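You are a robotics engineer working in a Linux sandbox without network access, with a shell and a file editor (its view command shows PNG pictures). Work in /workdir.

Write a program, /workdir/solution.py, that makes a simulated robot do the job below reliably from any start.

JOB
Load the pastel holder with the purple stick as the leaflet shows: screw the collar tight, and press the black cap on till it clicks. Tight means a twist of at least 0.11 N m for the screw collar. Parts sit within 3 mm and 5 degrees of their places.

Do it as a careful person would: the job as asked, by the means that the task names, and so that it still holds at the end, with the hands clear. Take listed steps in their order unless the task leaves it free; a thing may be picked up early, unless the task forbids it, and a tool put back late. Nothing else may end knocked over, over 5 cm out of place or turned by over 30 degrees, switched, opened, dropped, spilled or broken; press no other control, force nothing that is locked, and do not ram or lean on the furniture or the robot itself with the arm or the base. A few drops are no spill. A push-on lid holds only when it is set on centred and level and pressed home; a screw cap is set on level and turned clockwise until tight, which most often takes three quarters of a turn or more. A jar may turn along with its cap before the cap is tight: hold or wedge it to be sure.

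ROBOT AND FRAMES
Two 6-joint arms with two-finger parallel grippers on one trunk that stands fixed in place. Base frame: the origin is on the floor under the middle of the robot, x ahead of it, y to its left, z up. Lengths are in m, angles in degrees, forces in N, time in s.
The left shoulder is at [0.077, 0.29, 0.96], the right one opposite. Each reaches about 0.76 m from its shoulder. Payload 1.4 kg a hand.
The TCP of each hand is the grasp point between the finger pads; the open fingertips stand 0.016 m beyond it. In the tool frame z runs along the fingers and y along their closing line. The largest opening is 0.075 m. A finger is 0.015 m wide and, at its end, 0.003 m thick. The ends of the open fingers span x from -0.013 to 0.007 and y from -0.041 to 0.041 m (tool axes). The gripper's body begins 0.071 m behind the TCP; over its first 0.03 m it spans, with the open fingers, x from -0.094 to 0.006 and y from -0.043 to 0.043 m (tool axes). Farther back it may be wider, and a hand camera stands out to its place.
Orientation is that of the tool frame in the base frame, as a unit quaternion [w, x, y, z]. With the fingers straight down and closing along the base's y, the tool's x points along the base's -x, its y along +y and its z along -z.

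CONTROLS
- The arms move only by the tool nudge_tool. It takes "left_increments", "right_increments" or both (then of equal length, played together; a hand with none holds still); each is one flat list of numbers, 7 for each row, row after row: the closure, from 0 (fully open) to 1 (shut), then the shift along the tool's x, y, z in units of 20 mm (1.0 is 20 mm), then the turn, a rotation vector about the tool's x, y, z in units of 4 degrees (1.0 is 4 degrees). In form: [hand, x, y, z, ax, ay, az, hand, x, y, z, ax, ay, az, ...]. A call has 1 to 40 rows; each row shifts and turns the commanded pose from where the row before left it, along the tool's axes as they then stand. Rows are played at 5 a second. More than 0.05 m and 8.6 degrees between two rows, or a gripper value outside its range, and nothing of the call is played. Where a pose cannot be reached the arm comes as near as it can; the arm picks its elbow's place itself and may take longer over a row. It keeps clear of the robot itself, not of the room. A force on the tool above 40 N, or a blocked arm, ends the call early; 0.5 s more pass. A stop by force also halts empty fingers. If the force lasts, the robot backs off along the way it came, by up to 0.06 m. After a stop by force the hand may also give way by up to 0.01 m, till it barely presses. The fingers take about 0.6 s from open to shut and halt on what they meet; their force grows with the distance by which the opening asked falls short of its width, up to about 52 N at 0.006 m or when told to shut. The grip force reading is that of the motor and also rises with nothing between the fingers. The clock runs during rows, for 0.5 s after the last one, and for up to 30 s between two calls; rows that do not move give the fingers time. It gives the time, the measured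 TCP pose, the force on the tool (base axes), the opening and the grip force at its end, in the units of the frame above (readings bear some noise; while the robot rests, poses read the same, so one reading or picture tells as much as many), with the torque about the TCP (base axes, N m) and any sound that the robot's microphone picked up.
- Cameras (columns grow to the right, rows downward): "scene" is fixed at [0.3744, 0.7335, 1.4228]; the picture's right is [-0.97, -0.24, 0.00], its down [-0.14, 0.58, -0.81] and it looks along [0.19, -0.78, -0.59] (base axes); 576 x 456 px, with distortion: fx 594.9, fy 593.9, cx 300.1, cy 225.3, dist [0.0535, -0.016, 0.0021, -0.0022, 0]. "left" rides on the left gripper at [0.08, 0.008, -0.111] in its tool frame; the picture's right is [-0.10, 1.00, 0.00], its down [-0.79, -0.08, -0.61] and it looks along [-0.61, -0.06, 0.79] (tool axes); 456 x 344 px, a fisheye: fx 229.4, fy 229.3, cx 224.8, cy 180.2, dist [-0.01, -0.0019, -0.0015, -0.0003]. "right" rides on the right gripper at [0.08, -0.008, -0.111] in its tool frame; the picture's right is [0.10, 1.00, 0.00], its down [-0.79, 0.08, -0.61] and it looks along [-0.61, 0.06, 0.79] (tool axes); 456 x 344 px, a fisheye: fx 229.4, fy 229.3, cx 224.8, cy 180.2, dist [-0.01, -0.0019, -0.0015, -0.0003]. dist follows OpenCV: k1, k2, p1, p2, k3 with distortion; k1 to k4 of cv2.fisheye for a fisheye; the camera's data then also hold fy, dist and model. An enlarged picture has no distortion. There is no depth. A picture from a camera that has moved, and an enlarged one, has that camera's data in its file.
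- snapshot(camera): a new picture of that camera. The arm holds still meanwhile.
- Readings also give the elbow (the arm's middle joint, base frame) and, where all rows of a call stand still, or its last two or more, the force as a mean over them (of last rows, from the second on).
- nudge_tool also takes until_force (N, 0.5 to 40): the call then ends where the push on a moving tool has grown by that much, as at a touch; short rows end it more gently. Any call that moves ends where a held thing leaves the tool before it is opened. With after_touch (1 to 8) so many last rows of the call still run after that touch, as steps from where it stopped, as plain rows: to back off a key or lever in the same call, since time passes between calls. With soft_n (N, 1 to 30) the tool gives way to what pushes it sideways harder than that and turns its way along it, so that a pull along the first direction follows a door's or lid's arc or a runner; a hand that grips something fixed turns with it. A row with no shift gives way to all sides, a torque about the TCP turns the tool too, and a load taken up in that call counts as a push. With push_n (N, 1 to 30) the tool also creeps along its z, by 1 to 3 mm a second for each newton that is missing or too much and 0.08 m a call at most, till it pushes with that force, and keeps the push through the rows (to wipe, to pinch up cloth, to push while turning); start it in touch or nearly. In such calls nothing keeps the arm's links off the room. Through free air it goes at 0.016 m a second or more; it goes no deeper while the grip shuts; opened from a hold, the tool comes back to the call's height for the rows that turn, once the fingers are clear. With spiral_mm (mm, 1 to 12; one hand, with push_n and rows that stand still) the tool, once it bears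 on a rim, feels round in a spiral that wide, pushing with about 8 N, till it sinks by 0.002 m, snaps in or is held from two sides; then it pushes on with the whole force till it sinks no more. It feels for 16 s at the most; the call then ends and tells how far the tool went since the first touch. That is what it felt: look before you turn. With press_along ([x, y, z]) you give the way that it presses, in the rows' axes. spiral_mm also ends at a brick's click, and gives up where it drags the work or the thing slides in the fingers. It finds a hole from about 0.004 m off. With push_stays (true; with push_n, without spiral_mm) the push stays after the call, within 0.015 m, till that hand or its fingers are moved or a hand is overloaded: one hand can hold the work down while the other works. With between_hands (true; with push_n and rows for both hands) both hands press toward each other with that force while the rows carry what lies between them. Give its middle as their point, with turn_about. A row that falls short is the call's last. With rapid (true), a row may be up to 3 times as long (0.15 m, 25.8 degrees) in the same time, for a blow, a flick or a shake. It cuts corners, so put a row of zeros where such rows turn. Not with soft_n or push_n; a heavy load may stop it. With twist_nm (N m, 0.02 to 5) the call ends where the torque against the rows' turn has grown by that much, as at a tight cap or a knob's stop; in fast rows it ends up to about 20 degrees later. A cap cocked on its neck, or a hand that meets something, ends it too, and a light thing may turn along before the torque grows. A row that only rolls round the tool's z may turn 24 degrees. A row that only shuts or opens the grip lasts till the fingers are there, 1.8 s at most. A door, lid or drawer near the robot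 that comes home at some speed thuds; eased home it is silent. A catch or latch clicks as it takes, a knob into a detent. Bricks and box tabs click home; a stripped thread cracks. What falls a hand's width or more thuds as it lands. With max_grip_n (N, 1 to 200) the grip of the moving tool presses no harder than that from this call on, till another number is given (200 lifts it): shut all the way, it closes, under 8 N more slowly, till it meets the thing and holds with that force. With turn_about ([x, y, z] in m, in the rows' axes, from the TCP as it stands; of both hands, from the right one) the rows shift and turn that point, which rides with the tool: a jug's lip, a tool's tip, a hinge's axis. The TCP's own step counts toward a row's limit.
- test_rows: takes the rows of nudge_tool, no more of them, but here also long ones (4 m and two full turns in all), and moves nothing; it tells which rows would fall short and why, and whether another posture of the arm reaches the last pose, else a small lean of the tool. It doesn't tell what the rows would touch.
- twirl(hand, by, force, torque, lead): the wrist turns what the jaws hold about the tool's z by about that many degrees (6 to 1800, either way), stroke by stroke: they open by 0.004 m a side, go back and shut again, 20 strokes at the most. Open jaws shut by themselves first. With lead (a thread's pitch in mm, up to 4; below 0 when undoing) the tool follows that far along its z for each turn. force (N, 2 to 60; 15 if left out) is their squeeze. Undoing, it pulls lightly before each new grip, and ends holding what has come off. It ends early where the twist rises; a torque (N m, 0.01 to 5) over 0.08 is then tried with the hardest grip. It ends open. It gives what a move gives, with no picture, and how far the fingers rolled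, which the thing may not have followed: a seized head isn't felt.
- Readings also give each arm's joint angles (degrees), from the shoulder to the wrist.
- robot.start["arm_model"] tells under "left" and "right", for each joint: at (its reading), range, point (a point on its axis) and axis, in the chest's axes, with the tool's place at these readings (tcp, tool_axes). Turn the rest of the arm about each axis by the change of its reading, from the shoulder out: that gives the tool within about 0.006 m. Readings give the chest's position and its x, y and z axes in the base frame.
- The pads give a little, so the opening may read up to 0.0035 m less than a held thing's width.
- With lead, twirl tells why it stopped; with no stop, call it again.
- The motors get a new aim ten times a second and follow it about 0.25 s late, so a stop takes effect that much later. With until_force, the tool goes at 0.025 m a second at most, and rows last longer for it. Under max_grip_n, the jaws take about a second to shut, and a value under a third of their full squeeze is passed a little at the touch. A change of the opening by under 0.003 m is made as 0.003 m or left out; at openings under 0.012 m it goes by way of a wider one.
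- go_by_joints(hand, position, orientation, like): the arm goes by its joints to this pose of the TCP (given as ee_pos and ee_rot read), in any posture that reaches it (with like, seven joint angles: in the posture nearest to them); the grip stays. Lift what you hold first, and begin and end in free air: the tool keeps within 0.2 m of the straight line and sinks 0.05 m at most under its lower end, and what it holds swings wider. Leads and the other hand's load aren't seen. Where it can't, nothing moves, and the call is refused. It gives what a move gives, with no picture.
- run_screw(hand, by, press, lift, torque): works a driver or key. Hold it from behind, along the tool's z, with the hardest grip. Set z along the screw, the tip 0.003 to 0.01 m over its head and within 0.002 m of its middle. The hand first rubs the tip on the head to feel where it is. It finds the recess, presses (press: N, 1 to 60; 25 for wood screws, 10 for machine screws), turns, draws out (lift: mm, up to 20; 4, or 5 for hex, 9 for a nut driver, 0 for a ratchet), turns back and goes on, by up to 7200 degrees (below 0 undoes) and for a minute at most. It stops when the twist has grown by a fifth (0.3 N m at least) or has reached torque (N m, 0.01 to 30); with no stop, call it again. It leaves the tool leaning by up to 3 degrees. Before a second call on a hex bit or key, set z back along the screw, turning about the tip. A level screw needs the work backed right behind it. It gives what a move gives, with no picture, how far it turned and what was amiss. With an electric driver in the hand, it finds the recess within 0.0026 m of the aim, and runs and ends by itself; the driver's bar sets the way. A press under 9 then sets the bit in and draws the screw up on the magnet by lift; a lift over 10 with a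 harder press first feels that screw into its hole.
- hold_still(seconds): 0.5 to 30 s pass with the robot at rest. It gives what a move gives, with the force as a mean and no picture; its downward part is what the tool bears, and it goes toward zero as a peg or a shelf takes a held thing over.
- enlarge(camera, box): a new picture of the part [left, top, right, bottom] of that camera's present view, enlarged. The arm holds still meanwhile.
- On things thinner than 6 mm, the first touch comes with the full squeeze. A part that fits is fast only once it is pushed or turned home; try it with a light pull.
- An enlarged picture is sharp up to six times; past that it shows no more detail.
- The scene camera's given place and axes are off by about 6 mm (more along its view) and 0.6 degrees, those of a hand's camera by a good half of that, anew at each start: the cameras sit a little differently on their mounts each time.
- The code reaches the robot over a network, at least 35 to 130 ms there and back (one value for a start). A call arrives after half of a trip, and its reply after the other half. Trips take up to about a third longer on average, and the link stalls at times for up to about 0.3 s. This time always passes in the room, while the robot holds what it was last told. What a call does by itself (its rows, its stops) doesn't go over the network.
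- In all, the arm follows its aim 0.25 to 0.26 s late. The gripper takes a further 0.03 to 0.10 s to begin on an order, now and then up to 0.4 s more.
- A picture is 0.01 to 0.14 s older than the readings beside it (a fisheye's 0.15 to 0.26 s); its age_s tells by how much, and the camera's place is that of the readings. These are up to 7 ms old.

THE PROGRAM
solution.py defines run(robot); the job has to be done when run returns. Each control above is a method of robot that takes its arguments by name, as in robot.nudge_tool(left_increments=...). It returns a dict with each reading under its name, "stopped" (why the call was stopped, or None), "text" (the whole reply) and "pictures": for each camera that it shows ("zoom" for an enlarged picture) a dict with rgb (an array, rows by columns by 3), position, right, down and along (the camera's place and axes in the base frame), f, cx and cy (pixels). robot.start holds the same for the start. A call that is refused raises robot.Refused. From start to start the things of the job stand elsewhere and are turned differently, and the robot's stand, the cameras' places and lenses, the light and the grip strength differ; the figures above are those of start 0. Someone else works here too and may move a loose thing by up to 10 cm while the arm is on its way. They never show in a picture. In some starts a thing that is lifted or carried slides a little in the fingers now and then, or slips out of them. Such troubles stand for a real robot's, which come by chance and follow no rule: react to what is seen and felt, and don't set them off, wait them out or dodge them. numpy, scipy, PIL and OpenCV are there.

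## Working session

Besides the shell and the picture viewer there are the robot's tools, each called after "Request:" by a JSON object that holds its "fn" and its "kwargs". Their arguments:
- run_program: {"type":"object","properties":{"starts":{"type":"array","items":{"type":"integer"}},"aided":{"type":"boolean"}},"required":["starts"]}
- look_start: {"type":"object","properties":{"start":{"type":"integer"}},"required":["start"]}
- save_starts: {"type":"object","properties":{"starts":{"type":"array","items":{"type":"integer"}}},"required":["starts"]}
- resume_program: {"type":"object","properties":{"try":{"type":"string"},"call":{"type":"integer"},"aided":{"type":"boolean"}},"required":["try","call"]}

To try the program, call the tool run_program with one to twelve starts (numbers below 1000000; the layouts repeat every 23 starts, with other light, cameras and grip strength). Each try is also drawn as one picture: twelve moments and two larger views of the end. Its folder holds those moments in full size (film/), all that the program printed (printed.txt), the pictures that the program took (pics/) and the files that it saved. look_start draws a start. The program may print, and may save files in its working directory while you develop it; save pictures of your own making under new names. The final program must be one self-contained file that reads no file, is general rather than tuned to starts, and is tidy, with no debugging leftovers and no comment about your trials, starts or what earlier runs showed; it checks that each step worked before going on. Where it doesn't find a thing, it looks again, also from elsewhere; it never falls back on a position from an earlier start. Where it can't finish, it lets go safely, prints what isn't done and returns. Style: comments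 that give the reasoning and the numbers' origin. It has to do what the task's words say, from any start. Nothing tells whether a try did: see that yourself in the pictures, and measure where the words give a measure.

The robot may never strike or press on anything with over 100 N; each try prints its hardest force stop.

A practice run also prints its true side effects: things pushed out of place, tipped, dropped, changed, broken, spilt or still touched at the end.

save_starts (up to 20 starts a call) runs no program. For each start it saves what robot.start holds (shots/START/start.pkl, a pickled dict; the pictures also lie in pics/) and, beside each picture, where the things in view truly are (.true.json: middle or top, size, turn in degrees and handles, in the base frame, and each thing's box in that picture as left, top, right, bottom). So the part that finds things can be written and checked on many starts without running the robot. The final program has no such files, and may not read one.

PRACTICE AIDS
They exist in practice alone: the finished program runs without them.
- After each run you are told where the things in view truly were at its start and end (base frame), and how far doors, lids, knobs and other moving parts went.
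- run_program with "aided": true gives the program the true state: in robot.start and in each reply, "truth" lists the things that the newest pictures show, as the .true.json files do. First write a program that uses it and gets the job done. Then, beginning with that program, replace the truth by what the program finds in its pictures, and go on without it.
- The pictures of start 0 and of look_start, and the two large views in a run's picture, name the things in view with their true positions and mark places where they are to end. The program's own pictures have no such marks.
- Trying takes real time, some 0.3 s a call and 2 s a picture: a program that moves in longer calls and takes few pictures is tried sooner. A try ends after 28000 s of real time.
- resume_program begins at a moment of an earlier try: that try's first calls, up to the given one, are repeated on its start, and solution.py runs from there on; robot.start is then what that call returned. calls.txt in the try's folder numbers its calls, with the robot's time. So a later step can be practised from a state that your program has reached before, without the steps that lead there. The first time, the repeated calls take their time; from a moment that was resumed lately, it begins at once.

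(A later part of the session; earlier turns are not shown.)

```bash
cd /workdir; cat src/a_geom.py src/b_shapes.py
```

```text
import cv2
import numpy as np
from scipy.linalg import block_diag
from scipy.spatial import ConvexHull
from scipy.spatial.transform import Rotation

MM = 1e-3
DEG = np.pi / 180
UP = np.array([0.0, 0.0, 1.0])


class Trouble(Exception):
    """A step cannot be finished."""


# ---------------------------------------------------------------- geometry

def norm(v):
    return float(np.linalg.norm(v))


def unit(v):
    v = np.asarray(v, float)
    return v / (np.linalg.norm(v, axis=-1, keepdims=True) + 1e-12)


def flat(v):
    """The horizontal part of a vector."""
    return np.array([v[0], v[1], 0.0])


def angle(a, b):
    return float(np.arccos(np.clip(unit(a) @ unit(b), -1, 1)))


def rot(vector):
    return cv2.Rodrigues(np.array(vector, float))[0]


def rotvec(R):
    v = np.array([R[2, 1] - R[1, 2], R[0, 2] - R[2, 0], R[1, 0] - R[0, 1]]) / 2
    sine, cosine = norm(v), (np.trace(R) - 1) / 2
    if cosine < -0.9:
        return Rotation.from_matrix(R).as_rotvec()
    return v * (np.arctan2(sine, cosine) / sine if sine > 1e-9 else 1.0)


def swing(a, b):
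    """The shortest rotation from direction a to direction b."""
    axis = np.cross(a, b)
    if norm(axis) < 1e-9:
        axis = np.cross(a, [0.6, 0.8, 0.1])
    return rot(unit(axis) * angle(a, b))


def pose(R, p):
    T = np.eye(4)
    T[:3, :3], T[:3, 3] = R, p
    return T


def inverse(T):
    return pose(T[:3, :3].T, -T[:3, :3].T @ T[:3, 3])


def apply(T, points):
    return np.asarray(points, float) @ T[:3, :3].T + T[:3, 3]


def shifted(T, shift):
    return pose(T[:3, :3], T[:3, 3] + shift)


def turned(T, R, about):
    return pose(R, about - R @ about) @ T


def twisted(T, twist):
    """T shifted by twist[:3] and turned about its own origin by twist[3:] (base axes)."""
    return pose(rot(twist[3:]) @ T[:3, :3], T[:3, 3] + twist[:3])


def twist_between(A, B):
    return np.r_[B[:3, 3] - A[:3, 3], rotvec(B[:3, :3] @ A[:3, :3].T)]


def spread(shift, turn):
    """Covariance of a twist from the standard deviations of its shift and its turn."""
    return np.diag(np.r_[np.ones(3) * shift, np.ones(3) * turn] ** 2)


def tool_axes(heading, lean, roll=0.0):
    """Fingers down, then leaned toward the heading; the camera is on the low side."""
    return (rot([0, 0, heading]) @ rot([0, -lean, 0]) @ np.diag([-1.0, 1.0, -1.0])
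            @ rot([0, 0, roll]))


def azimuth(v):
    return float(np.arctan2(v[1], v[0]))


def level(heading):
    return np.array([np.cos(heading), np.sin(heading), 0.0])


# ---------------------------------------------------------------- shapes

class Convex:
    """A convex solid, for what it hides and what it touches."""

    def __init__(self, corners):
        self.corners = np.array(corners, float)
        self.planes = np.unique(ConvexHull(self.corners).equations.round(6), axis=0)
        on = np.abs(self.corners @ self.planes[:, :3].T + self.planes[:, 3]) < 0.02 * MM
        self.skin = np.vstack([np.linspace(a, b, 2 + int(norm(a - b) / (12 * MM)))
                               for i, a in enumerate(self.corners) for j, b in enumerate(self.corners[:i])
                               if (on[i] & on[j]).sum() >= 2])

    def hides(self, points, eye):
        """Which of the sight lines from the points to the eye pass through it."""
        out = points @ self.planes[:, :3].T + self.planes[:, 3]
        rate = unit(eye - points) @ self.planes[:, :3].T
        at = -out / np.where(np.abs(rate) < 1e-9, 1e-9, rate)
        enter = np.where(rate < 0, at, 0.0).max(1)
        leave = np.where(rate >= 0, at, np.inf).min(1)
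        return np.minimum(leave, np.linalg.norm(eye - points, axis=1)) - np.maximum(enter, 0) > 0.3 * MM

    def gap(self, points):
        """A lower bound of each point's distance from it."""
        return (points @ self.planes[:, :3].T + self.planes[:, 3]).max(-1)


def box(x, y, z):
    """A box from its limits in mm."""
    return Convex([(a * MM, b * MM, c * MM) for a in x for b in y for c in z])


class Turned:
    """A solid of revolution about z; in mm, with its origin in the middle.

    tubes: (inner radius, outer radius, from, to); rings: (radius, height) of the edges that show.
    """

    def __init__(self, name, tubes, rings):
        self.name = name
        self.tubes = np.array(tubes, float) * MM
        self.rings = np.array(rings, float) * MM
        self.radius = self.tubes[:, 1].max()
        self.half = self.tubes[:, 3].max()
        self.skin = np.array([r * level(a) + h * UP for _, r, low, high in self.tubes if high - low > 3 * MM
                              for h in (low, high) for a in np.radians(range(0, 360, 30))])

    def hides(self, points, eye):
        d = unit(eye - points)
        a = d[:, 0] ** 2 + d[:, 1] ** 2 + 1e-12
        middle = -(points[:, 0] * d[:, 0] + points[:, 1] * d[:, 1]) / a
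        nearest = ((points[:, :2] + middle[:, None] * d[:, :2]) ** 2).sum(1)
        dz = np.where(np.abs(d[:, 2]) < 1e-9, 1e-9, d[:, 2])
        hidden = np.zeros(len(points), bool)
        skin = 0.1 * MM  # so that the solid's own edges are not hidden by it
        for inner, outer, low, high in self.tubes:
            ends = np.stack([(low + skin - points[:, 2]) / dz, (high - skin - points[:, 2]) / dz])
            first, last = np.maximum(ends.min(0), 0), ends.max(0)
            through = []
            for r in (outer - skin, inner + skin if inner else 0.0):
                chord = np.sqrt(np.maximum(r * r - nearest, 0) / a)
                through.append(np.maximum(np.minimum(last, middle + chord) - np.maximum(first, middle - chord), 0))
            hidden |= through[0] - through[1] > 0.05 * MM
        return hidden

    def gap(self, points):
        r, z = np.hypot(points[..., :1], points[..., 1:2]), points[..., 2:]
        out = np.maximum(r - self.tubes[:, 1], 0)
        beyond = np.maximum(np.maximum(self.tubes[:, 2] - z, z - self.tubes[:, 3]), 0)
        return np.hypot(out, beyond).min(-1)

    def edges(self, eye):
        """Points on the rings and on the walls' outlines, with their tangents."""
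        points, tangents = [], []
        for r, h in self.rings:
            a = np.linspace(0, 2 * np.pi, int(2 * np.pi * r / (1.5 * MM)), endpoint=False)
            points.append(np.stack([r * np.cos(a), r * np.sin(a), h + 0 * a], 1))
            tangents.append(np.stack([-np.sin(a), np.cos(a), 0 * a], 1))
        for _, r, low, high in self.tubes:
            if r < np.hypot(eye[0], eye[1]) and high - low > 3 * MM:
                h = np.arange(low + 1.2 * MM, high - 1.0 * MM, 1.0 * MM)
                for side in (-1, 1):
                    rim = r * level(azimuth(eye) + side * np.arccos(r / np.hypot(eye[0], eye[1])))
                    points.append(rim + h[:, None] * UP)
                    tangents.append(np.tile(UP, (len(h), 1)))
        return np.vstack(points), np.vstack(tangents)


# The parts' sizes were measured in enlarged pictures. Each has z up as it sits in the holder.
BARREL = Turned('barrel', [(0, 12, -52.5, 32.5), (0, 13, 32.5, 36.5), (10.4, 13, 36.5, 44),
                           (10.4, 13.3, 44, 51.5), (11.4, 12.9, 51.5, 52.5)],
                [(12.9, 52.5), (10.3, 51.5), (13, 32.5)])
COLLET = Turned('collet', [(0, 9.2, -14, -13.2), (0, 10, -13.2, -11), (7.5, 10, -11, 13), (8.5, 10, 13, 14)],
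                [(10, 14), (8.5, 14), (7.5, 13), (10, -13.2), (9.2, -14)])
STICK = Turned('purple stick', [(0, 7, -27.5, 27.5)], [(7, 27.2), (7, -27.2)])
COLLAR = Turned('collar', [(13.8, 17, -15.5, 4.5), (7.7, 17, 4.5, 8.5), (7.7, 10.5, 8.5, 15.5)],
                [(17, -15.5), (13.8, -15.5), (17, 8.5), (10.5, 8.5), (10.5, 15.5), (7.7, 15.5)])
CAP = Turned('cap', [(12, 13.9, -18, -17), (10.8, 13.9, -17, 15), (0, 13.9, 15, 16.7), (0, 12.6, 16.7, 18)],
             [(13.9, -18), (10.8, -17), (13.9, 16.7), (12.6, 18)])

# The board and what is fixed on it, from the middle of its top.
TABLE_Z = 0.740
BOARD_Z = 0.748
BOARD_HALF = np.array([0.11, 0.22])
BOARD = box((-110, 110), (-220, 220), (-8, 0))
BLOCK = box((-5, 65), (-35, 35), (0, 32))
RACK = box((-20, 20), (50, 200), (0, 18))
SOCKET = np.array([0.030, 0.0, 0.0])
RACK_STICKS = np.array([[0.0, 0.075, 0.0275], [0.0, 0.175, 0.0275]])
# The leaflet leans back from its foot; it is made 40 mm wider here, as its ends are found less well.
LEAFLET = Convex(np.array([(x, y, z) for y in (-230, 230) for x, z in ((0, 0), (120, 265), (195, 0))]) * MM)

# The hand in the tool frame, as the other hand's camera shows it; a finger's inner face is at y = 0.
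FINGER_TIP = Convex(np.array([(7, 0, 16), (-4, 0, 16), (7, 2.5, 16), (-4, 2.5, 16),
                              (7, 0, -18), (-33, 0, -18), (7, 8, -18), (-33, 7, -18)]) * MM)
FINGER_ROOT = Convex(np.array([(7, 0, -18), (-33, 0, -18), (7, 8, -18), (-33, 7, -18), (7, 0, -61), (7, 27, -61),
                               (7, 27, -50), (-94, 0, -49), (-94, 0, -61), (-94, 14, -61)]) * MM)
HAND = [box((-94, 7), (-46, 46), (-84, -61)), box((-75, -13), (-31, 31), (-200, -84)),
        box((-14, 100), (-21, 21), (-132, -100))]  # the fingers' rails, the motors, the camera on its stalk
FOREARM = box((-40, 40), (-40, 40), (-40, 300))


class Thing:
    """A shape at a pose."""

    def __init__(self, shape, T):
        self.shape, self.T = shape, T

    @property
    def at(self):
        return self.T[:3, 3]

    @property
    def axis(self):
        return self.T[:3, 2]

    @property
    def skin(self):
        return apply(self.T, self.shape.skin)

    def end(self, side):
        """The middle of a turned thing's upper (+1) or lower (-1) end."""
        return self.at + side * self.shape.half * self.axis

    def moved(self, T):
        return Thing(self.shape, T @ self.T)

    def hides(self, points, eye):
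        back = inverse(self.T)
        return self.shape.hides(apply(back, points), apply(back, eye))

    def gap(self, points):
        return self.shape.gap(apply(inverse(self.T), points))


def standing(shape, at, axis=UP):
    return Thing(shape, pose(swing(UP, axis), at))


def hand_solids(opening, T=np.eye(4)):
    sides = [T @ pose(np.diag([1.0, s, 1.0]), [0, s * opening / 2, 0]) for s in (1, -1)]
    return [Thing(shape, S) for shape in (FINGER_TIP, FINGER_ROOT) for S in sides] + [Thing(s, T) for s in HAND]


def clearance(poses, solids, obstacles):
    """For each pose (n x 4 x 4) of the solids, their least distance from the table and the obstacles."""
    R, p = poses[:, :3, :3], poses[:, None, :3, 3]
    points = np.vstack([s.skin for s in solids]) @ R.transpose(0, 2, 1) + p
    gaps = points[..., 2].min(1) - TABLE_Z
    for obstacle in obstacles:
        gaps = np.minimum(gaps, obstacle.gap(points).min(1))
        if isinstance(obstacle.shape, Turned):  # slim enough to pass between the solids' edges
            local = (obstacle.skin - p) @ R
            gaps = np.minimum(gaps, np.min([s.gap(local).min(1) for s in solids], 0))
    return gaps
```

```bash
cd /workdir; cat src/d_arm.py
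```

```text
# ---------------------------------------------------------------- cameras and arms

class Errors:
    """A linear Kalman filter for the errors of a camera's place and of the arm that carries it."""

    def __init__(self, mean, sd):
        self.x, self.cov = np.array(mean, float), np.diag(np.square(sd))

    def learn(self, B, noise, found, info):
        """found: the twist from the predicted to the fitted camera; info: what the edges gave."""
        S = B @ self.cov @ B.T + noise
        gain = self.cov @ B.T @ np.linalg.inv(S)
        self.x = self.x + gain @ found
        self.cov = self.cov - gain @ (S - np.linalg.inv(np.linalg.inv(S) + info)) @ gain.T


JOINTS = [0, 1, 3, 4, 5, 6]  # of the seven listed angles, the third never moves
SHOULDER, ELBOW, PITCH, SWIVEL = 1, 2, 3, 4
STIFFNESS = np.array([80, 80, 80, 10, 10, 10])  # N m per radian: the torque read against a joint's lag
MID_POSTURE = np.array([30, 35, 75, 45, 90, 0]) * DEG
OPEN = 0.075


class Arm:
    """Kinematics, calibration and motion of one arm. Poses are true ones unless called 'read'."""

    def __init__(self, rig, hand):
        self.rig, self.hand = rig, hand
        start = rig.reply
        model = start['arm_model'][hand]
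        chest = pose(Rotation.from_matrix(np.array(start['chest axes']).T).as_matrix(), start['chest position'])
        self.zero = np.radians(model['at'])[JOINTS]
        self.axes = unit(np.array(model['axis'])[JOINTS]) @ chest[:3, :3].T
        self.points = apply(chest, np.array(model['point'])[JOINTS])
        self.limits = np.radians(model['range'])[JOINTS]
        self.home = chest @ pose(Rotation.from_matrix(np.array(model['tool_axes']).T).as_matrix(), model['tcp'])
        self.base = self.points[0]
        self.side = np.sign(self.base[1])
        # Columns: per joint an offset, a gain, a bow, a sag under load and a backlash; then the
        # base's place and lean, the two long links' lengths and the camera's mount.
        self.errors = Errors(
            np.r_[np.zeros(18), np.array([0, 0, 0.15, 1, 0.5, 0]) * DEG,
                  np.array([0.2, 0.1, 0.03, 0.03, 0.09, 0.07]) * DEG, np.zeros(13)],
            np.r_[[2 * DEG] * 6, [0.015] * 6, [0.01] * 6, np.array([0.01, 0.2, 0.3, 0.7, 0.7, 0.3]) * DEG,
                  [0.03 * DEG] * 6, [15 * MM] * 3, [1 * DEG] * 2, [2 * MM] * 2,
                  2.5 * MM, 2.5 * MM, 5.5 * MM, [0.3 * DEG] * 3])
        self.command = self.read_pose()
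        self.closure = float(np.clip(1 - self.opening / OPEN, 0, 1))
        self.sense = np.zeros(6)  # the way each joint last moved
        self.drag = np.array([0.3, 1.3, 0.9, 0.8, 0.65, 0.55]) * DEG  # the lag of a moving joint
        self.overshoot = np.zeros(6)  # how far the last fine strokes ended from their aim
        self.mounted = False  # whether the camera's place on the hand has been measured

    def reading(self, name):
        return self.rig.reply[f'{self.hand}_{name}']

    @property
    def opening(self):
        return self.reading('opening')

    def read_pose(self):
        w, x, y, z = self.reading('ee_rot')
        return pose(Rotation.from_quat([x, y, z, w]).as_matrix(), self.reading('ee_pos'))

    def read_joints(self):
        """The angles, refined by the tool's position, which is read five times as finely."""
        q = np.radians(self.reading('joint angles'))[JOINTS]
        T, J, _ = self.forward(q)
        miss = twist_between(T, self.read_pose())
        W = np.r_[[1 / (0.1 * MM)] * 3, [1 / (0.05 * DEG)] * 3]
        A = J * W[:, None]
        return q + np.linalg.solve(A.T @ A + np.eye(6) / (0.05 * DEG) ** 2, A.T @ (W * miss))

    def forward(self, q):
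        """The read pose at these angles, its Jacobian and a point on each joint's axis."""
        R, p = np.eye(3), np.zeros(3)
        axes, points = np.empty((6, 3)), np.empty((6, 3))
        for j in range(6):
            axes[j], points[j] = R @ self.axes[j], R @ self.points[j] + p
            R = R @ rot(self.axes[j] * (q[j] - self.zero[j]))
            p = points[j] - R @ self.points[j]
        T = pose(R, p) @ self.home
        return T, np.vstack([np.cross(axes, T[:3, 3] - points).T, axes.T]), points

    def rates(self, q, point):
        """How a point of the tool frame moves per radian of each joint."""
        T, J, _ = self.forward(q)
        return J[:3] + np.cross(J[3:].T, T[:3, :3] @ point).T

    def error_rates(self, q, sense):
        """The tool's twist per unit of each of the arm's errors."""
        T, J, points = self.forward(q)
        # Weights (N) of upper arm, forearm, wrist and hand, at their middles: only their ratios matter.
        loads = [(15, (points[1] + points[2]) / 2, 1), (10, (points[2] + points[3]) / 2, 2),
                 (5, points[4], 3), (8, T[:3, 3] - 0.11 * T[:3, 2], 5)]
        moment = np.array([sum(w * np.cross(UP, at - points[j]) @ J[3:, j] for w, at, last in loads if last >= j)
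                           for j in range(6)])
        off = q - MID_POSTURE
        lean = [np.r_[np.cross(e, T[:3, 3] - self.base), e] for e in np.eye(3)[:2]]
        links = [np.r_[unit(points[j + 1] - points[j]), 0, 0, 0] for j in (1, 2)]
        return np.hstack([J, J * off, J * off ** 2, J * moment, -J * sense, np.eye(6)[:, :3],
                          np.array(lean + links).T])

    def error(self, q, sense):
        return self.error_rates(q, sense) @ self.errors.x[:-6]

    def tool(self):
        """Where the tool truly is."""
        return twisted(self.read_pose(), self.error(self.read_joints(), self.sense))

    def solve(self, read, seed):
        """Joint angles for a read pose, or None."""
        q = np.array(seed, float)
        weight = np.array([1, 1, 1, 0.2, 0.2, 0.2])
        for _ in range(25):
            T, J, _ = self.forward(q)
            miss = twist_between(T, read) * weight
            if norm(miss) < 0.02 * MM:
                return q
            J = J * weight[:, None]
            step = J.T @ np.linalg.solve(J @ J.T + 1e-5 * np.eye(6), miss)
            q = np.clip(q + step * min(1, 0.5 / np.abs(step).max()), *self.limits.T)
        return None

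    def postures(self, reads):
        """Joint angles for many read poses (n x 4 x 4) at once, in closed form; NaN where too far.

        The first joint turns a plane that holds the wrist's middle; three joints bend in that plane.
        """
        up = self.axes[0] * np.sign(self.axes[0][2])
        out = unit(flat(self.points[5] - self.base))
        frame = np.array([out, np.cross(up, out), up])
        wrist_home = self.points[4] + self.axes[4] * ((self.points[5] - self.points[4]) @ self.axes[4])
        reads = np.concatenate([reads, [self.home]])
        wrist = (reads[:, :3, :3] @ apply(inverse(self.home), wrist_home) + reads[:, :3, 3] - self.base) @ frame.T
        yaw = np.arctan2(wrist[:, 1], wrist[:, 0])
        R = Rotation.from_rotvec(-yaw[:, None] * UP).as_matrix() @ frame @ reads[:, :3, :3]
        pitch, swivel = np.arctan2(R[:, 2, 2], R[:, 0, 2]), np.arcsin(np.clip(R[:, 1, 2], -1, 1))
        hinge = np.cos(pitch)[:, None] * R[:, 2] - np.sin(pitch)[:, None] * R[:, 0]
        roll = -np.arctan2(hinge[:, 1], hinge[:, 0])
        shoulder, elbow, knuckle = ((self.points[1:4] - self.base) @ frame.T) @ [1, 0, 1j]  # in the plane
        wrist = np.hypot(wrist[:, 0], wrist[:, 1]) + 1j * wrist[:, 2]
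        span = wrist - np.exp(1j * (pitch - pitch[-1])) * (wrist[-1] - knuckle) - shoulder
        upper, fore, far = abs(elbow - shoulder), abs(knuckle - elbow), np.abs(span)
        with np.errstate(invalid='ignore'):
            lift = np.angle(span) + np.arccos((far ** 2 + upper ** 2 - fore ** 2) / (2 * far * upper))
            drop = np.angle(span) - np.arccos((far ** 2 + fore ** 2 - upper ** 2) / (2 * far * fore))
        q = np.stack([yaw, lift, drop - lift, pitch - drop, swivel, roll], 1)
        z = self.home[:3, 2]
        ways = np.array([up, -frame[1], -frame[1], -frame[1], np.cross(z, frame[1]), z])
        q = self.zero + (q[:-1] - q[-1]) * np.sign((ways * self.axes).sum(1))
        middle = self.limits.mean(1)
        return middle + (q - middle + np.pi) % (2 * np.pi) - np.pi

    def strain(self, poses):
        """0 for an easy posture, 1 at 5 degrees from a joint's stop or at a nearly straight elbow."""
        q = self.postures(poses)
        room = np.minimum(q - self.limits[:, 0], self.limits[:, 1] - q) / DEG
        room[:, 2] = np.minimum(room[:, 2], (q[:, 2] / DEG - 25) / 1.5)
        room[:, 4] -= 10  # the wrist locks where this joint nears its stops
        return np.nan_to_num((np.maximum(25 - room.min(1), 0) / 20) ** 2, nan=np.inf)

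    def joints_for(self, T, seed=None, sense=None):
        """Joint angles that truly put the tool at T, or None."""
        sense = self.sense if sense is None else sense
        if seed is None:
            seed = self.postures(T[None])[0]
            if np.isnan(seed).any():
                return None
        for _ in range(2):
            if seed is None:
                return None
            seed = self.solve(twisted(T, -self.error(seed, sense)), seed)
        return seed

    def place_camera(self, view):
        """Corrects a picture of this hand's camera by what is known of the errors."""
        read, tool = self.read_pose(), self.tool()
        mount = self.errors.x[-6:]
        view.T = tool @ inverse(read) @ view.given @ pose(rot(mount[3:]), mount[:3])
        arm = self.error_rates(self.read_joints(), self.sense)
        arm[:3] += np.cross(arm[3:].T, view.eye - tool[:3, 3]).T
        view.rates = np.hstack([arm, block_diag(view.T[:3, :3], view.T[:3, :3])])

    def play(self, reads, **options):
        """Commands these read poses, one a row."""
        for first in range(0, len(reads), 40):
            rows = []
            for T in reads[first:first + 40]:
                step = inverse(self.command) @ T
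                rows += [self.closure, *(step[:3, 3] / 0.02), *(rotvec(step[:3, :3]) / (4 * DEG))]
                self.command = T
            self.rig.call('nudge_tool', **{f'{self.hand}_increments': [float(v) for v in rows]}, **options)
            if self.rig.reply['stopped']:  # the robot then takes the pose that it has as its command
                self.command = self.read_pose()
                raise Trouble(f"the {self.hand} arm was stopped: {self.rig.reply['stopped']}")

    def play_joints(self, path):
        """Commands these joint angles, with rows between where a step would be too long."""
        reads, last = [], self.command
        for q in path:
            T = self.forward(np.clip(q, *self.limits.T))[0]
            reads += between(last, T, 0.045, 8 * DEG)
            last = T
        self.play(reads)

    def follow(self, path, push=None, ramp=(1, 1)):
        """Takes the joints along the path, each led by the lag that its friction causes.

        Without a push, the lead is taken back at the end, so that friction holds each joint in place.
        A push (force, point in the tool frame) is made by stretching each joint's spring by its
        share: a mere shift of the command would push sideways as much as ahead.
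        """
        path = np.array([self.read_joints(), *path])
        ahead = np.minimum(np.arange(len(path) - 1) + 4, len(path) - 1)
        travel = path[ahead] - path[np.maximum(ahead - 4, 0)]
        ways = np.where(np.abs(travel) > 0.1 * DEG, np.sign(travel), 0)
        for way in ways:
            self.sense = np.where(way, way, self.sense)
        commands = list(path[1:] + ways * self.drag)
        if push is None:
            self.play_joints(commands + commands[-1:] + [path[-1]] * 2)
        else:
            force, point = push
            commands = [command + share * self.rates(q, point).T @ force / STIFFNESS
                        for command, q, share in zip(commands, path[1:], np.linspace(*ramp, len(commands)))]
            self.play_joints(commands + commands[-1:])

    def press(self, push, start, end):
        """Changes the push from one share of it to another, from where the tool now is."""
        self.follow([self.read_joints()] * 4, push, (start, end))

    def relax(self):
        self.play_joints([self.read_joints()] * 3)

    def line(self, *targets, step=0.012, turn=4 * DEG):
        """Joint angles along straight lines through the targets."""
        last, q, path = self.tool(), self.read_joints(), []
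        sense = self.sense
        for target in targets:
            end = self.joints_for(target, q)
            if end is not None:
                sense = np.where(np.abs(end - q) > 0.1 * DEG, np.sign(end - q), sense)
            for T in between(last, target, step, turn):
                q = self.joints_for(T, q, sense)
                if q is None:
                    raise Trouble(f'the {self.hand} arm cannot reach {T[:3, 3].round(3)}')
                path.append(q)
            last = target
        return path

    def move(self, *targets, **pace):
        self.follow(self.line(*targets, **pace))

    def miss(self, tip, goal):
        """How far from the goal the shoulder alone would lower the tip (a point in the tool frame)."""
        at, arc = apply(self.tool(), tip), self.rates(self.read_joints(), tip)[:, SHOULDER]
        return norm(at + arc / arc[2] * (goal[2] - at[2]) - goal)

    def aim(self, tip, goal, within):
        """Brings the tip onto the arc on which the shoulder alone lowers it to the goal.

        Small steps of many joints end in stick-slip jumps of millimetres. A single joint that backs
        off by a degree and comes again repeats to 0.1 degrees, and friction holds the others.
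        """
        for attempt in range(6):
            if self.miss(tip, goal) < within * (1 + 0.15 * attempt):
                return
            q, at = self.read_joints(), apply(self.tool(), tip)
            rates = self.rates(q, tip)
            arc = rates[:, SHOULDER] / rates[2, SHOULDER]
            # The wrist's pitch moves the tip in and out, unless the hand is level; then the elbow does.
            reach = PITCH if norm(np.cross(arc, rates[:, PITCH])) > 0.12 else ELBOW
            used = [SHOULDER, reach, SWIVEL]
            step, way = np.zeros(6), np.zeros(6)
            step[used] = np.linalg.solve(rates[:, used], goal - at)
            for joint in used[1:]:
                if abs(step[joint]) * norm(np.cross(arc, rates[:, joint])) > 0.4 * within:
                    way[joint] = -np.sign(rates[2, joint]) if abs(rates[2, joint]) > 0.05 else 1.0
            gap = -step[SHOULDER] * rates[2, SHOULDER]
            step *= np.abs(way)
            if gap < 3 * MM:  # the stroke would end too near the goal's height
                step[SHOULDER] = (5 * MM - gap) / rates[2, SHOULDER]
            lead = self.drag * np.where(way, way, np.sign(step))
            end = q + step + lead - np.abs(way) * self.overshoot
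            back = np.where(way, q + way * (np.minimum(way * step, 0) - 0.8 * DEG) - lead, end)
            self.play_joints([back] * 3 + [(back + end) / 2] + [end] * 3)
            self.sense = np.where(lead, np.sign(lead), self.sense)
            self.overshoot += 0.6 * np.abs(way) * np.clip(self.read_joints() - q - step, -DEG, DEG)
            self.relax()

    def sink(self, tip, height):
        """Lowers the tip by the shoulder alone, with 5 N at most. Returns how far it stays too high."""
        q = self.read_joints()
        down = np.eye(6)[SHOULDER] / -self.rates(q, tip)[2, SHOULDER]  # angles per metre
        left = apply(self.tool(), tip)[2] - height
        asked, most = 0.0, left + 8 * MM
        while left > 1 * MM and asked < most:
            steps = np.linspace(asked, min(asked + max(left, 2 * MM), most), 2 + int(left / (2.5 * MM)))
            asked = steps[-1]
            self.sense[SHOULDER] = np.sign(down[SHOULDER])
            self.play_joints([q + np.sign(down) * self.drag + down * d for d in (*steps, asked)])
            left = apply(self.tool(), tip)[2] - height
        self.relax()
        return left

    def rise(self, height):
        """Lifts the hand by the shoulder alone."""
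        q = self.read_joints()
        up = np.eye(6)[SHOULDER] / self.rates(q, np.zeros(3))[2, SHOULDER]
        self.follow([q + up * h for h in np.linspace(0, height, 3 + int(height / 0.008))[1:]])

    def grip(self, opening, force=None, rows=3):
        self.closure = float(np.clip(1 - opening / OPEN, 0, 1))
        self.play([self.command] * rows, **({'max_grip_n': force} if force else {}))

    def solids(self):
        """The hand and the forearm, where they are."""
        points = self.forward(self.read_joints())[2]
        forearm = pose(swing(UP, points[3] - points[2]), points[2])
        return hand_solids(self.opening, self.tool()) + [Thing(FOREARM, forearm)]


def between(A, B, step, turn):
    """Poses on the straight way from A (left out) to B."""
    twist = twist_between(A, B)
    count = max(1, int(np.ceil(max(norm(twist[:3]) / step, norm(twist[3:]) / turn))))
    return [twisted(A, twist * k / count) for k in range(1, count + 1)]


class Rig:
    """The robot's two arms and three cameras."""

    def __init__(self, robot):
        self.robot, self.reply = robot, robot.start
        self.arms = {hand: Arm(self, hand) for hand in ('left', 'right')}
        self.scene_errors = Errors(np.zeros(6), [10 * MM] * 3 + [0.6 * DEG] * 3)
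        self.lenses = {name: View(picture) for name, picture in robot.start['pictures'].items()}
        self.mounts = {hand: inverse(arm.read_pose()) @ self.lenses[hand].given for hand, arm in self.arms.items()}
        self.balances = {camera: [] for camera in self.lenses}
        self.board = None
        self.sounds = []

    def call(self, name, **arguments):
        try:
            self.reply = getattr(self.robot, name)(**arguments)
        except self.robot.Refused as reason:
            raise Trouble(f'a move was refused: {reason}')
        if self.reply.get('heard'):
            self.sounds.append(str(self.reply['heard']))

    def errors(self, camera):
        return self.arms[camera].errors if camera in self.arms else self.scene_errors

    def place(self, camera, view):
        if camera in self.arms:
            self.arms[camera].place_camera(view)
            view.noise = spread(0.25 * MM, 0.05 * DEG)
        else:
            view.T, view.rates = twisted(view.given, self.scene_errors.x), np.eye(6)
            view.noise = spread(0.02 * MM, 0.002 * DEG)
        view.camera = camera
        view.cov = view.rates @ self.errors(camera).cov @ view.rates.T + view.noise
        view.screens = [s for arm in self.arms.values() for s in arm.solids() if s.gap(view.eye) > 5 * MM]
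        return view

    def lens(self, camera):
        """The camera as it stands now, without a new picture."""
        view = self.lenses[camera]
        if camera in self.arms:
            view.given = self.arms[camera].read_pose() @ self.mounts[camera]
        return self.place(camera, view)

    def balanced(self, view):
        if self.balances[view.camera]:
            view.tint(np.median(self.balances[view.camera], 0))
        return view

    def look(self, camera):
        """A whole picture. Each camera's first three pictures of the mat give its colour cast."""
        view = self.place(camera, View(self.robot.snapshot(camera=camera)['pictures'][camera]))
        if len(self.balances[camera]) < 3 and (gains := white_balance(view)) is not None:
            self.balances[camera].append(gains)
        return self.balanced(view)

    def look_at(self, camera, point, width):
        """An enlarged picture, that wide (m) at the point, but at most six times enlarged."""
        lens = self.lens(camera)
        half = min(max(width / 2 * lens.focal[0] / norm(point - lens.eye), 38), 160)
        middle = np.clip(lens.project(point), half, lens.size - half)
        frame = [int(round(v)) for v in (*(middle - half), *(middle + half))]
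        return self.balanced(self.place(camera, View(self.robot.enlarge(camera=camera, box=frame)['pictures']['zoom'])))

    def calibrate(self, view, things=()):
        """Learns the camera's errors from the board's outline in this picture."""
        predicted = view.T.copy()
        doubt = np.sqrt(np.trace(view.cov[3:, 3:]) + np.trace(view.cov[:3, :3]) / 0.3 ** 2) * view.focal[0]
        reaches = np.geomspace(np.clip(3 * doubt, 10, 45), 3, 4)
        info, count = locate_camera(view, lambda eye: board_edges(self.board, eye), wood_step, reaches, things)
        if count >= 25:
            self.errors(view.camera).learn(view.rates, view.noise, twist_between(predicted, view.T), info)
            view.cov = np.linalg.inv(np.linalg.inv(view.cov) + info)
        else:
            view.T = predicted
        return count

    def board_shift(self, things):
        """How the board has moved on the table, by the scene camera; None if its outline is not near its place."""
        view = self.look('scene')
        shown = view.sees(board_edges(self.board, view.eye)[0], things).sum()
        if shown < 50:
            return np.eye(4)
        # The camera is moved as the board could have, the other way round.
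        rates = np.array([[1, 0, 0, 0, 0, 0], [0, 1, 0, 0, 0, 0], [*np.cross(UP, view.eye - self.board[:3, 3]), *UP]]).T
        view.cov = rates @ np.diag([8 * MM, 8 * MM, 2 * DEG]) ** 2 @ rates.T + view.noise
        before = view.T.copy()
        _, count = locate_camera(view, lambda eye: board_edges(self.board, eye), wood_step, (12, 6, 3), things)
        if count < 0.35 * shown:
            return None
        moved = before @ inverse(view.T) @ self.board
        return pose(rot(azimuth(moved[:3, 0]) * UP), flat(moved[:3, 3]) + BOARD_Z * UP) @ inverse(self.board)

    def calibrate_mount(self, hand):
        """Learns where the camera sits on its hand from the open fingers' outlines."""
        arm = self.arms[hand]
        tool = arm.tool()
        view = self.look_at(hand, tool[:3, 3] - 0.006 * tool[:3, 2], 0.125)
        rates, noise = view.rates.copy(), spread(0.2 * MM, 0.02 * DEG)
        rates[:, :-6] = 0
        view.cov = rates @ arm.errors.cov @ rates.T + noise
        predicted = view.T.copy()
        info, count = locate_camera(view, lambda eye: finger_edges(tool, arm.opening), dark_step,
                                    (40, 20, 10, 5, 3), screened=False)
        arm.mounted = count >= 60
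        if arm.mounted:
            arm.errors.learn(rates, noise, twist_between(predicted, view.T), info)
        return count
```

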